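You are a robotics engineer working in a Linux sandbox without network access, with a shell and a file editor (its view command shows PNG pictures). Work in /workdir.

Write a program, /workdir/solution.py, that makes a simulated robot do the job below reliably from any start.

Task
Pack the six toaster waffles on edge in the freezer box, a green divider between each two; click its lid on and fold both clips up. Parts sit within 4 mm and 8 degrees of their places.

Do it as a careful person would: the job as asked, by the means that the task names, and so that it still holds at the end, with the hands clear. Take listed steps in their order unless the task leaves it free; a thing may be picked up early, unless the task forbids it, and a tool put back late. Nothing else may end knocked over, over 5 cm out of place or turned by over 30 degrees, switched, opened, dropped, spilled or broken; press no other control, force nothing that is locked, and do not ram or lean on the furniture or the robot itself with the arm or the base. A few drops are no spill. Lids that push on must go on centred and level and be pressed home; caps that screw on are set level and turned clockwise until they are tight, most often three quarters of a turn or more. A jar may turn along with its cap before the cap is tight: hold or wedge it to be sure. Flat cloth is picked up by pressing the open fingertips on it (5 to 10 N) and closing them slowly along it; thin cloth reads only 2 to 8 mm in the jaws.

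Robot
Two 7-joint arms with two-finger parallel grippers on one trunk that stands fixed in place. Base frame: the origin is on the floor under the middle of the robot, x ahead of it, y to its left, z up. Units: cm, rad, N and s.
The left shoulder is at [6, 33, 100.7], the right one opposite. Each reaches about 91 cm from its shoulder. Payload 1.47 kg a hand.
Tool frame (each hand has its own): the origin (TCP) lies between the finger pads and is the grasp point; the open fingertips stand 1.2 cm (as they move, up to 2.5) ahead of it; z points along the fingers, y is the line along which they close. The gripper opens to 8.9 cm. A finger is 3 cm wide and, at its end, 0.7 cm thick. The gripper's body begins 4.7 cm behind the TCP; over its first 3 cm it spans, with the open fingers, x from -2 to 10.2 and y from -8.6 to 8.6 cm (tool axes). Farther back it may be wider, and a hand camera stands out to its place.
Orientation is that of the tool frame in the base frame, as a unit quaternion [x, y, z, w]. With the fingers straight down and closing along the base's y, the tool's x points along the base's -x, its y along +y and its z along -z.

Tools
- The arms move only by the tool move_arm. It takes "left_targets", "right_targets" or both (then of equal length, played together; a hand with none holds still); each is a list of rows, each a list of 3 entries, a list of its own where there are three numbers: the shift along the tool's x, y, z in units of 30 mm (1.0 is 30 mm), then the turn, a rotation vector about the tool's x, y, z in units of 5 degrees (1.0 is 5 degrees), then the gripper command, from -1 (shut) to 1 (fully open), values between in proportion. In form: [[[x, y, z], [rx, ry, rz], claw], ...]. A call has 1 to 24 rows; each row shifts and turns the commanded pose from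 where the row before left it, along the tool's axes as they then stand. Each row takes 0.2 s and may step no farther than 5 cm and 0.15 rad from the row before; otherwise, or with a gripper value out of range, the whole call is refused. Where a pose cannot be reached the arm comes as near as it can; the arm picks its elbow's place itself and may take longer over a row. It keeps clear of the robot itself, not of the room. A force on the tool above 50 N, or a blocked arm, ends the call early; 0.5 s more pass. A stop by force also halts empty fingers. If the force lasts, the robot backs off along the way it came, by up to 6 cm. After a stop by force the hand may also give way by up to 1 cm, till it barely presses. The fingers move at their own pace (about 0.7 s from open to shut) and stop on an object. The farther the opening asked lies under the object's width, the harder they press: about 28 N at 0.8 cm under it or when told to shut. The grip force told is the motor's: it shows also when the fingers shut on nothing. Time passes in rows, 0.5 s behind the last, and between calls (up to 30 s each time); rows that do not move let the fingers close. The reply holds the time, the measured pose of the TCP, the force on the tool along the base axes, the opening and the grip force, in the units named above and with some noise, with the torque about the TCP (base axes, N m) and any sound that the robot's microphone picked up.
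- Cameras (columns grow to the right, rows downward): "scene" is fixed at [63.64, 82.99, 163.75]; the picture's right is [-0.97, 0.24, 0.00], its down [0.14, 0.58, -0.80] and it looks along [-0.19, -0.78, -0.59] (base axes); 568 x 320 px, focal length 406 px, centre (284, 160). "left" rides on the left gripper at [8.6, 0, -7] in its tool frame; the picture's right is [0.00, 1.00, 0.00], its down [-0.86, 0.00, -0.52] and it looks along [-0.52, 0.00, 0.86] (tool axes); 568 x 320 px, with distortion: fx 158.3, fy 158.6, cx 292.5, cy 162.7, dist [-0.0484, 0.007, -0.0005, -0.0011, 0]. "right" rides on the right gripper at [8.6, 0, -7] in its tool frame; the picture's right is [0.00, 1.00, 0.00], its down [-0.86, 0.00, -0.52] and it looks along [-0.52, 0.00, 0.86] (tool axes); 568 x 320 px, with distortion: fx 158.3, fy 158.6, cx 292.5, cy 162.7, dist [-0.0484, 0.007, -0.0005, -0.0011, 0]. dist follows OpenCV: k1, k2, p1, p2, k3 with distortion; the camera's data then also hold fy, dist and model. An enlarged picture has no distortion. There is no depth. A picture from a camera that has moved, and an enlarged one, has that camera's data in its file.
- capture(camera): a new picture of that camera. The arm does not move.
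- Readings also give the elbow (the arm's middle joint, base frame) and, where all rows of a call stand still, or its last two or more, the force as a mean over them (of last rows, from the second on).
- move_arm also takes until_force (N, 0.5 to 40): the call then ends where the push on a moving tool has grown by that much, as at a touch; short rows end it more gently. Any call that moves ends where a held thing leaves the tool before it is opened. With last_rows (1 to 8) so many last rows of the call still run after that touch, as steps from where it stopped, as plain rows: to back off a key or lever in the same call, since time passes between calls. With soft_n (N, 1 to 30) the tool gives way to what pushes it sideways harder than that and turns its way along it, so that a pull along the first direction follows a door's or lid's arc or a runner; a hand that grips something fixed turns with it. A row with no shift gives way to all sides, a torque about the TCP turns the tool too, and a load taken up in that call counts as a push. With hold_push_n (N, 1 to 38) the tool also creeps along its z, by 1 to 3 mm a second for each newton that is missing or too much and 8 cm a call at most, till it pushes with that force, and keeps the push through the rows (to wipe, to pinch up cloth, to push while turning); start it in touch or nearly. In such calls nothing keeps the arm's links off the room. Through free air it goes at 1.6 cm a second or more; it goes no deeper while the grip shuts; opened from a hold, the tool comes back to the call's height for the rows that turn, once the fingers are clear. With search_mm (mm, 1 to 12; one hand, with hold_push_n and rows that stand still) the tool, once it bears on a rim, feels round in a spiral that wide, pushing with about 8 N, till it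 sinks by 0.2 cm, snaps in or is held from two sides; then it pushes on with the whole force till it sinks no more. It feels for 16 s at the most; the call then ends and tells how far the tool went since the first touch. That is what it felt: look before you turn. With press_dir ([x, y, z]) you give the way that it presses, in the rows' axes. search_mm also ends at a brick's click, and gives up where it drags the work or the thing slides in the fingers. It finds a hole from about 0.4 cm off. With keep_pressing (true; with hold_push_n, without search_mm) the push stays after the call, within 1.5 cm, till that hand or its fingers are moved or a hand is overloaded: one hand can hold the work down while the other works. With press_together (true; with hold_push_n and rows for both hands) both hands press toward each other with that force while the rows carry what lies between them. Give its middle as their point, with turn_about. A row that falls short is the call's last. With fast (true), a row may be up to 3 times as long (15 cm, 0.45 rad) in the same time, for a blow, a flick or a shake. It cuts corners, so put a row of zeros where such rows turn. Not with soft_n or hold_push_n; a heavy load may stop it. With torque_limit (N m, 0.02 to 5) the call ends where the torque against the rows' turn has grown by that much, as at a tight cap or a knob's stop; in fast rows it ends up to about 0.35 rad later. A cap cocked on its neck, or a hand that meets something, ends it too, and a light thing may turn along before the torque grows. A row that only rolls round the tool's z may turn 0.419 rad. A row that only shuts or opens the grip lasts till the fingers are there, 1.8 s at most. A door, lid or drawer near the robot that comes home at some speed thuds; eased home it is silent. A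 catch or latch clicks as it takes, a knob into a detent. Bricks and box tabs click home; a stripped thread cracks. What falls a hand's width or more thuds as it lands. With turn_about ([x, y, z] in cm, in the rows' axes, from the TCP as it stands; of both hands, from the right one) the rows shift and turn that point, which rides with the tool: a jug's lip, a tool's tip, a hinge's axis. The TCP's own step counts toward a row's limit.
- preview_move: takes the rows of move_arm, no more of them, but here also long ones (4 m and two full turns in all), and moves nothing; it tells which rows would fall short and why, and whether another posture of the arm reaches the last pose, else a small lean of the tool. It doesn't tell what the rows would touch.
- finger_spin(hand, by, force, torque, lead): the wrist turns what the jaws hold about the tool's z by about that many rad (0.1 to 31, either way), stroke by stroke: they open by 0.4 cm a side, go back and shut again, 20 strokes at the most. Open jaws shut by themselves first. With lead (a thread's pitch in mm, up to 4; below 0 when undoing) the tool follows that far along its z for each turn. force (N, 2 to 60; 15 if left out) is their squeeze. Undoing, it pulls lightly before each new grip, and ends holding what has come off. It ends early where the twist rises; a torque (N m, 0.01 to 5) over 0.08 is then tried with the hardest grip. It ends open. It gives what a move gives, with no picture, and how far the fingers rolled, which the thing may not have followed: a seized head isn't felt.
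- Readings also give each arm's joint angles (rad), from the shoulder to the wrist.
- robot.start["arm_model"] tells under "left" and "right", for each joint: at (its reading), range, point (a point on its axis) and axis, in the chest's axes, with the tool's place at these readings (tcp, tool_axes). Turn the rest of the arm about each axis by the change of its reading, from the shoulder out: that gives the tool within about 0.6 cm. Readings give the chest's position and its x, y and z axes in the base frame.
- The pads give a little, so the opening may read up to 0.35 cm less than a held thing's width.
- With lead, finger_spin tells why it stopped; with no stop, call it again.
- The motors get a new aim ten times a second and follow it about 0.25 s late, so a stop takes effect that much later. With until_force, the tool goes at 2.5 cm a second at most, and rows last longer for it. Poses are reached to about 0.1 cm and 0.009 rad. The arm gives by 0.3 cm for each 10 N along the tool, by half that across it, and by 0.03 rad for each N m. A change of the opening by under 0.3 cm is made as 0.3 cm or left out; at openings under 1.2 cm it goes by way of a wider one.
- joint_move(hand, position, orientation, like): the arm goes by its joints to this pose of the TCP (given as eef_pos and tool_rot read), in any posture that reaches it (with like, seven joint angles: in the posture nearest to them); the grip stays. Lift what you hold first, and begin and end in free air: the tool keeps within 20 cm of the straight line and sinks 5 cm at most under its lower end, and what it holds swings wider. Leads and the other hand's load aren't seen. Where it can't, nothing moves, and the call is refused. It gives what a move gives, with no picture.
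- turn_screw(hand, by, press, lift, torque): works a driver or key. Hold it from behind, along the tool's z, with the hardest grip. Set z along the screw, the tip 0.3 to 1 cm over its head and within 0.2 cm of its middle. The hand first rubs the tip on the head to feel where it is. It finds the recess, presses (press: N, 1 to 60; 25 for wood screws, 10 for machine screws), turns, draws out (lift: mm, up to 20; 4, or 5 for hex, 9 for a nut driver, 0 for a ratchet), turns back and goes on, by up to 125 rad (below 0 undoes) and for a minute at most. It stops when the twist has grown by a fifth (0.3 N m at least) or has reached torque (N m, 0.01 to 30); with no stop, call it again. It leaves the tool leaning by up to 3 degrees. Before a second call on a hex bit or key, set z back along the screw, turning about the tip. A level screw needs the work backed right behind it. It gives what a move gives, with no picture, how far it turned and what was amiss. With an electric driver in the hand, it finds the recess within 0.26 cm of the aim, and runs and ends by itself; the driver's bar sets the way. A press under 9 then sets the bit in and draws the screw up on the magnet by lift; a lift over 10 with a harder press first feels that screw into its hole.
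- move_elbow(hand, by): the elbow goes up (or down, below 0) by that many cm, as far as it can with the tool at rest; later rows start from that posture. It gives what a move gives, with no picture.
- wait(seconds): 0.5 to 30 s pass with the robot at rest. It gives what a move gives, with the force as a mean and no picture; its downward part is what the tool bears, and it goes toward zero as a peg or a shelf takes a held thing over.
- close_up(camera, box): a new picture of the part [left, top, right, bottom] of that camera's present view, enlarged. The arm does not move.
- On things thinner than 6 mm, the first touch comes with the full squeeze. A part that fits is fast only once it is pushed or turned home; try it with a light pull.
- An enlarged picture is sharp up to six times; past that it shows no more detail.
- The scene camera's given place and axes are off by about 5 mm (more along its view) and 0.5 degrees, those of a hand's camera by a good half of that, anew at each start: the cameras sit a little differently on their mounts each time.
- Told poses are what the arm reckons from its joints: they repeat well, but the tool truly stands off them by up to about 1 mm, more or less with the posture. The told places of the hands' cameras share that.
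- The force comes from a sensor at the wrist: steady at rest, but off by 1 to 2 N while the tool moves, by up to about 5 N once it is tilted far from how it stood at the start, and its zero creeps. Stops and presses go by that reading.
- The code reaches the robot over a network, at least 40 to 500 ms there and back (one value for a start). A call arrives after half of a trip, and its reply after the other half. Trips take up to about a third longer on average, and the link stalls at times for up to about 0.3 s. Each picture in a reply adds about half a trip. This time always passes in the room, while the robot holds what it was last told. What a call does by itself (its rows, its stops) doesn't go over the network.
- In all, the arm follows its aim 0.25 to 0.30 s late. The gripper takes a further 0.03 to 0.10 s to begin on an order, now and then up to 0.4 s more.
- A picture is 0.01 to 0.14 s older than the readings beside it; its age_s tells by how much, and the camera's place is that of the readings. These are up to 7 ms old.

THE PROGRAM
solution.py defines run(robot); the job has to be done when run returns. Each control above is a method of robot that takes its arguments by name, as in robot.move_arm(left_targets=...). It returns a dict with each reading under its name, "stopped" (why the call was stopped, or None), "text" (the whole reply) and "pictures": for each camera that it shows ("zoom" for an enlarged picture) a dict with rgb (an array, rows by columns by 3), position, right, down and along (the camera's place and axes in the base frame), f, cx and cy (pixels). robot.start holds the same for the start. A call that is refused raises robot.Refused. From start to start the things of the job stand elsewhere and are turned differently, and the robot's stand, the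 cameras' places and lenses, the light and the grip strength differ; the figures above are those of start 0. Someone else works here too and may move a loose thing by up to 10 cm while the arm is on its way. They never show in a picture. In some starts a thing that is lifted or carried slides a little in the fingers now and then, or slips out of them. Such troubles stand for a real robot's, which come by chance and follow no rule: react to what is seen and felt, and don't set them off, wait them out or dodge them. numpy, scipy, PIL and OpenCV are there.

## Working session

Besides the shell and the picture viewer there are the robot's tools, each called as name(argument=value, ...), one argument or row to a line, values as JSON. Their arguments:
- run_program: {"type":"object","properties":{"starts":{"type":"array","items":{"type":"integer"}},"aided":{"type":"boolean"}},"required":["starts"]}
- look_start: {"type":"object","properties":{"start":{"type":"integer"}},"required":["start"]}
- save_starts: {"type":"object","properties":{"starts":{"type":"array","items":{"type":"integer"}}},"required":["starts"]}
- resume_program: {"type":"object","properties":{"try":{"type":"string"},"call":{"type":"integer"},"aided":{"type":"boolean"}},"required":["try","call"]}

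Start 0 reads:
time_s: 0.0
left_eef_pos: [41.6, 51.28, 114.37]
left_tool_rot: [0.001, 1.0, -0.001, -0.001]
left_force: [0.0, 0.0, 0.0]
left_torque: [0.0, 0.0, 0.0]
left_opening: 8.87
left_grip_force: 0.1
left_joint angles: [-0.813, -0.241, 0.283, 1.775, 0.066, 1.6, 2.602]
left_elbow: [5.62, 30.51, 130.41]
right_eef_pos: [30.95, -23.94, 126.97]
right_tool_rot: [-0.002, 1.0, -0.001, 0.0]
right_force: [0.0, 0.0, 0.0]
right_torque: [0.0, 0.0, 0.0]
right_opening: 8.87
right_grip_force: 0.1
right_joint angles: [1.306, -0.572, -0.468, 1.541, -0.288, 2.105, -2.391]
right_elbow: [5.19, -45.11, 127.91]
chest position: [-0.0, -0.02, 100.7]
chest axes: [[1.0, 0.0002, 0.0], [-0.0002, 1.0, 0.0], [0.0, 0.0, 1.0]]
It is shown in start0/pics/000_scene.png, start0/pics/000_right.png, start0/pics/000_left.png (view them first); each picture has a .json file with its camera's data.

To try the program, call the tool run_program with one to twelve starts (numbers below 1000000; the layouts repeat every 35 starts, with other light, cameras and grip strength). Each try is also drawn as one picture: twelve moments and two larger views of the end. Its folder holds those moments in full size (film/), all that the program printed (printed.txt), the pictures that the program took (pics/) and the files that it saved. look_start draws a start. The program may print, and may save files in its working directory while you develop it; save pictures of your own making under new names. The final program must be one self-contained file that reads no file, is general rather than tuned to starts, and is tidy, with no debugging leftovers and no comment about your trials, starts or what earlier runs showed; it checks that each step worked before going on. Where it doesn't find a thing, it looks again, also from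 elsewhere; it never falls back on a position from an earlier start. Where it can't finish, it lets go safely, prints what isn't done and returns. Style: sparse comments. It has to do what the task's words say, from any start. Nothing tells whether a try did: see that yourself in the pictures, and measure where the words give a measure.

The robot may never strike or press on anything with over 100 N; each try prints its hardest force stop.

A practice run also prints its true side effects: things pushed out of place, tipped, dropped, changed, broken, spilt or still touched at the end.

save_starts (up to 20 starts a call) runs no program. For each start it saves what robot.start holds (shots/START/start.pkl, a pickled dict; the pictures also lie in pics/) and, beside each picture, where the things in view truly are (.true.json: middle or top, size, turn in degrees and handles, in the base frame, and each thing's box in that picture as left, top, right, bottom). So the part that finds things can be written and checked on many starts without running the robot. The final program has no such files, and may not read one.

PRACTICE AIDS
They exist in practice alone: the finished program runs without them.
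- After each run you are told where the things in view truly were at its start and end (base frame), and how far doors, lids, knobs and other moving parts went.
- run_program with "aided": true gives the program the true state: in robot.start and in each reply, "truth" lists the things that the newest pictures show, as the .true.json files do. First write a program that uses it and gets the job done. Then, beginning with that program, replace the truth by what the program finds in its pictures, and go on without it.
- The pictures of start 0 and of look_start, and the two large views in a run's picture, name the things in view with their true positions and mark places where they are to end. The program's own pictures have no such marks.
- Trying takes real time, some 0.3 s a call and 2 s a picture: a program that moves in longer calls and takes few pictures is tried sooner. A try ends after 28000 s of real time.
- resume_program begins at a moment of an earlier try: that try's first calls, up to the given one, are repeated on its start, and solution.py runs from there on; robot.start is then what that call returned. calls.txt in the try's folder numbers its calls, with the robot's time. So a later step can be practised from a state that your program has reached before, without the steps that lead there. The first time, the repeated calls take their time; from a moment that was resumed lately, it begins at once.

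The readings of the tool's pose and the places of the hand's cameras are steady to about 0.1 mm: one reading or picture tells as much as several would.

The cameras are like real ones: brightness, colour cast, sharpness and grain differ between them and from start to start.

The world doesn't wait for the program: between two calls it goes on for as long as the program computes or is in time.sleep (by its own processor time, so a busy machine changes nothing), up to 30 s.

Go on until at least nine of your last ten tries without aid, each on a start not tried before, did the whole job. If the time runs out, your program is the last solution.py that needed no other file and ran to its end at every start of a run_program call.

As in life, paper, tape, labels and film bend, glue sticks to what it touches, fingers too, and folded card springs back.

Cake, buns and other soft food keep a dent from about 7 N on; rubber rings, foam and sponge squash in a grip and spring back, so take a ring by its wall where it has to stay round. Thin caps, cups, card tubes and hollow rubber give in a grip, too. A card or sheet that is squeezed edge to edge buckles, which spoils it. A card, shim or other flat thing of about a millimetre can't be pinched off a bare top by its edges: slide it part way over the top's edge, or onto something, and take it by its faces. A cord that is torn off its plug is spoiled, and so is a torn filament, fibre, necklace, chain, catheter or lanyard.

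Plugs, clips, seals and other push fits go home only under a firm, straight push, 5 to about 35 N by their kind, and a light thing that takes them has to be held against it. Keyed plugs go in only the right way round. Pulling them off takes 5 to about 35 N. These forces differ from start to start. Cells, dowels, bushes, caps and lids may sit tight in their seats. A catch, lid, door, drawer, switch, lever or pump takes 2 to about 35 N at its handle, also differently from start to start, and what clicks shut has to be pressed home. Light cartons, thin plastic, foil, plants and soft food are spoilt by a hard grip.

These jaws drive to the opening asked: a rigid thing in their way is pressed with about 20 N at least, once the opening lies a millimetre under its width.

```bash
cd /workdir; ls -laR . | head -50; cat start0/pics/*.json; nproc; python3 -c "import cv2, scipy, numpy; print(cv2.__version__, scipy.__version__, numpy.__version__)"
```

```text
.:
total 16
drwxr-xr-x  4 agent agent 4096 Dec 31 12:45 .
drwxr-xr-x 22 root  root  4096 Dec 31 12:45 ..
drwxr-xr-x  2 agent agent 4096 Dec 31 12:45 pics
drwxr-xr-x  3 agent agent 4096 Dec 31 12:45 start0

./pics:
total 8
drwxr-xr-x 2 agent agent 4096 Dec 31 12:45 .
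drwxr-xr-x 4 agent agent 4096 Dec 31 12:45 ..

./start0:
total 12
drwxr-xr-x 3 agent agent 4096 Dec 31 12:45 .
drwxr-xr-x 4 agent agent 4096 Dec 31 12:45 ..
drwxr-xr-x 2 agent agent 4096 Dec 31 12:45 pics

./start0/pics:
total 904
drwxr-xr-x 2 agent agent   4096 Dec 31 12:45 .
drwxr-xr-x 3 agent agent   4096 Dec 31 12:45 ..
-rw-r--r-- 1 agent agent    269 Jan  1  1970 000_left.json
-rw-r--r-- 1 agent agent 283323 Jan  1  1970 000_left.png
-rw-r--r-- 1 agent agent    275 Jan  1  1970 000_right.json
-rw-r--r-- 1 agent agent 258941 Jan  1  1970 000_right.png
-rw-r--r-- 1 agent agent    196 Jan  1  1970 000_scene.json
-rw-r--r-- 1 agent agent 354592 Jan  1  1970 000_scene.png
{"position": [33.01, 51.32, 121.41], "right": [0.0008, 1.0, -0.0026], "down": [0.856, 0.0006, 0.517], "along": [0.517, -0.0026, -0.856], "f": 158.3, "cx": 292.5, "cy": 162.7, "fy": 158.6, "dist": [-0.0484, 0.007, -0.0005, -0.0011, 0], "model": "radial", "age_s": 0.045}{"position": [22.27, -23.97, 134.05], "right": [-0.0044, 1.0, -0.0029], "down": [0.8557, 0.0053, 0.5175], "along": [0.5175, -0.0002, -0.8557], "f": 158.3, "cx": 292.5, "cy": 162.7, "fy": 158.6, "dist": [-0.0484, 0.007, -0.0005, -0.0011, 0], "model": "radial", "age_s": 0.052}{"position": [63.64, 82.99, 163.75], "right": [-0.9718, 0.2358, 0.0], "down": [0.1401, 0.5775, -0.8043], "along": [-0.1896, -0.7816, -0.5942], "f": 406.1, "cx": 284.0, "cy": 160.0, "age_s": 0.036}2
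4.12.0 1.16.1 2.3.5
```

View /workdir/start0/pics/000_scene.png

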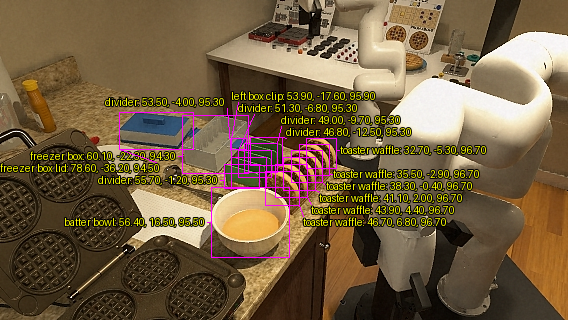

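View /workdir/start0/pics/000_right.png

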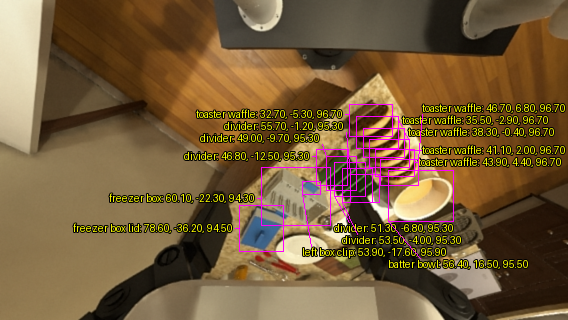

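View /workdir/start0/pics/000_left.png

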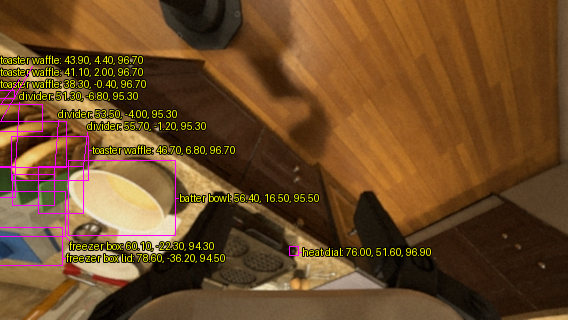

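save_starts(
  starts=[0,1,2,3,4,5,6,7,8,9,10,11,12,13,14,15,16,17,18,19],
)

```text
shots/0: start.pkl, pics/000_scene.true.json, pics/000_right.true.json, pics/000_left.true.json
shots/1: start.pkl, pics/000_scene.true.json, pics/000_right.true.json, pics/000_left.true.json
shots/2: start.pkl, pics/000_scene.true.json, pics/000_right.true.json, pics/000_left.true.json
shots/3: start.pkl, pics/000_scene.true.json, pics/000_right.true.json, pics/000_left.true.json
shots/4: start.pkl, pics/000_scene.true.json, pics/000_right.true.json, pics/000_left.true.json
shots/5: start.pkl, pics/000_scene.true.json, pics/000_right.true.json, pics/000_left.true.json
shots/6: start.pkl, pics/000_scene.true.json, pics/000_right.true.json, pics/000_left.true.json
shots/7: start.pkl, pics/000_scene.true.json, pics/000_right.true.json, pics/000_left.true.json
shots/8: start.pkl, pics/000_scene.true.json, pics/000_right.true.json, pics/000_left.true.json
shots/9: start.pkl, pics/000_scene.true.json, pics/000_right.true.json, pics/000_left.true.json
shots/10: start.pkl, pics/000_scene.true.json, pics/000_right.true.json, pics/000_left.true.json
shots/11: start.pkl, pics/000_scene.true.json, pics/000_right.true.json, pics/000_left.true.json
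shots/12: start.pkl, pics/000_scene.true.json, pics/000_right.true.json, pics/000_left.true.json
shots/13: start.pkl, pics/000_scene.true.json, pics/000_right.true.json, pics/000_left.true.json
shots/14: start.pkl, pics/000_scene.true.json, pics/000_right.true.json, pics/000_left.true.json
shots/15: start.pkl, pics/000_scene.true.json, pics/000_right.true.json, pics/000_left.true.json
shots/16: start.pkl, pics/000_scene.true.json, pics/000_right.true.json, pics/000_left.true.json
shots/17: start.pkl, pics/000_scene.true.json, pics/000_right.true.json, pics/000_left.true.json
shots/18: start.pkl, pics/000_scene.true.json, pics/000_right.true.json, pics/000_left.true.json
shots/19: start.pkl, pics/000_scene.true.json, pics/000_right.true.json, pics/000_left.true.json
```

```bash
cd /workdir; ls -R shots | head -40; cat shots/0/pics/*scene*.true.json
```

```text
shots:
0
1
10
11
12
13
14
15
16
17
18
19
2
3
4
5
6
7
8
9

shots/0:
pics
start.pkl

shots/0/pics:
000_left.json
000_left.png
000_left.true.json
000_right.json
000_right.png
000_right.true.json
000_scene.json
000_scene.png
000_scene.true.json

shots/1:
pics
start.pkl
{"time_s": 0.0, "things": [{"name": "freezer box", "centre": [60.1, -22.3, 94.3], "size": [11.0, 19.2, 6.6], "yaw": -38.0, "tilt": 0, "foot_top_z": [91.0, 97.6], "box": [182, 115, 248, 173]}, {"name": "divider", "centre": [46.8, -12.5, 95.3], "size": [10.2, 0.3, 7.4], "yaw": -39.0, "tilt": 0, "foot_top_z": [91.6, 99.0], "box": [250, 137, 282, 165]}, {"name": "divider", "centre": [49.0, -9.7, 95.3], "size": [10.2, 0.3, 7.4], "yaw": -39.0, "tilt": 0, "foot_top_z": [91.6, 99.0], "box": [244, 143, 277, 172]}, {"name": "divider", "centre": [51.3, -6.8, 95.3], "size": [10.2, 0.3, 7.4], "yaw": -39.0, "tilt": 0, "foot_top_z": [91.6, 99.0], "box": [238, 150, 271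, 177]}, {"name": "divider", "centre": [53.5, -4.0, 95.3], "size": [10.2, 0.3, 7.4], "yaw": -39.0, "tilt": 0, "foot_top_z": [91.6, 99.0], "box": [231, 157, 266, 187]}, {"name": "divider", "centre": [55.7, -1.2, 95.3], "size": [10.2, 0.3, 7.4], "yaw": -39.0, "tilt": 0, "foot_top_z": [91.6, 99.0], "box": [224, 164, 259, 188]}, {"name": "toaster waffle", "centre": [32.7, -5.3, 96.7], "size": [9.9, 9.9, 1.7], "yaw": -49.0, "tilt": 90, "foot_top_z": [91.8, 101.7], "box": [306, 138, 336, 168]}, {"name": "toaster waffle", "centre": [35.5, -2.9, 96.7], "size": [9.9, 9.9, 1.7], "yaw": -49.0, "tilt": 90, "foot_top_z": [91.8, 101.7], "box": [299, 144, 329, 175]}, {"name": "toaster waffle", "centre": [38.3, -0.4, 96.7], "size": [9.9, 9.9, 1.7], "yaw": -49.0, "tilt": 90, "foot_top_z": [91.8, 101.7], "box": [291, 150, 322, 182]}, {"name": "toaster waffle", "centre": [41.1, 2.0, 96.7], "size": [9.9, 9.9, 1.7], "yaw": -49.0, "tilt": 90, "foot_top_z": [91.8, 101.7], "box": [283, 157, 315, 190]}, {"name": "toaster waffle", "centre": [43.9, 4.4, 96.7], "size": [9.9, 9.9, 1.7], "yaw": -49.0, "tilt": 90, "foot_top_z": [91.8, 101.7], "box": [275, 164, 307, 197]}, {"name": "toaster waffle", "centre": [46.7, 6.8, 96.7], "size": [9.9, 9.9, 1.7], "yaw": -49.0, "tilt": 90, "foot_top_z": [91.8, 101.7], "box": [265, 171, 299, 205]}, {"name": "freezer box lid", "centre": [78.6, -36.2, 94.5], "size": [11.6, 19.8, 7.1], "yaw": -116.0, "tilt": 0, "foot_top_z": [91.0, 98.1], "box": [119, 112, 193, 149]}, {"name": "heat dial", "centre": [76.0, 51.6, 96.9], "handles": [[75.7, 51.8, 96.9]], "moves": "turns", "axis": [0.71, -0.71, 0.0], "pivot": [76.4, 51.1, 96.9], "now": 0.0, "shut_open": [0.0, 180.0]}, {"name": "left box clip", "centre": [53.9, -17.6, 95.9], "moves": "turns", "axis": [-0.61, -0.79, 0.0], "pivot":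 [55.2, -18.5, 95.8], "now": 90.0, "shut_open": [0.0, 90.0], "box": [231, 138, 246, 149]}, {"name": "batter bowl", "centre": [56.4, 16.5, 95.5], "size": [17.6, 17.2, 9.1], "yaw": -135.0, "tilt": 0, "foot_top_z": [91.0, 100.1], "box": [211, 187, 289, 257]}]}
```

save_starts(
  starts=[20,21,22,23,24,25,26,27,28,29,30,31,32,33,34],
)

```text
shots/20: start.pkl, pics/000_scene.true.json, pics/000_right.true.json, pics/000_left.true.json
shots/21: start.pkl, pics/000_scene.true.json, pics/000_right.true.json, pics/000_left.true.json
shots/22: start.pkl, pics/000_scene.true.json, pics/000_right.true.json, pics/000_left.true.json
shots/23: start.pkl, pics/000_scene.true.json, pics/000_right.true.json, pics/000_left.true.json
shots/24: start.pkl, pics/000_scene.true.json, pics/000_right.true.json, pics/000_left.true.json
shots/25: start.pkl, pics/000_scene.true.json, pics/000_right.true.json, pics/000_left.true.json
shots/26: start.pkl, pics/000_scene.true.json, pics/000_right.true.json, pics/000_left.true.json
shots/27: start.pkl, pics/000_scene.true.json, pics/000_right.true.json, pics/000_left.true.json
shots/28: start.pkl, pics/000_scene.true.json, pics/000_right.true.json, pics/000_left.true.json
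shots/29: start.pkl, pics/000_scene.true.json, pics/000_right.true.json, pics/000_left.true.json
shots/30: start.pkl, pics/000_scene.true.json, pics/000_right.true.json, pics/000_left.true.json
shots/31: start.pkl, pics/000_scene.true.json, pics/000_right.true.json, pics/000_left.true.json
shots/32: start.pkl, pics/000_scene.true.json, pics/000_right.true.json, pics/000_left.true.json
shots/33: start.pkl, pics/000_scene.true.json, pics/000_right.true.json, pics/000_left.true.json
shots/34: start.pkl, pics/000_scene.true.json, pics/000_right.true.json, pics/000_left.true.json
```

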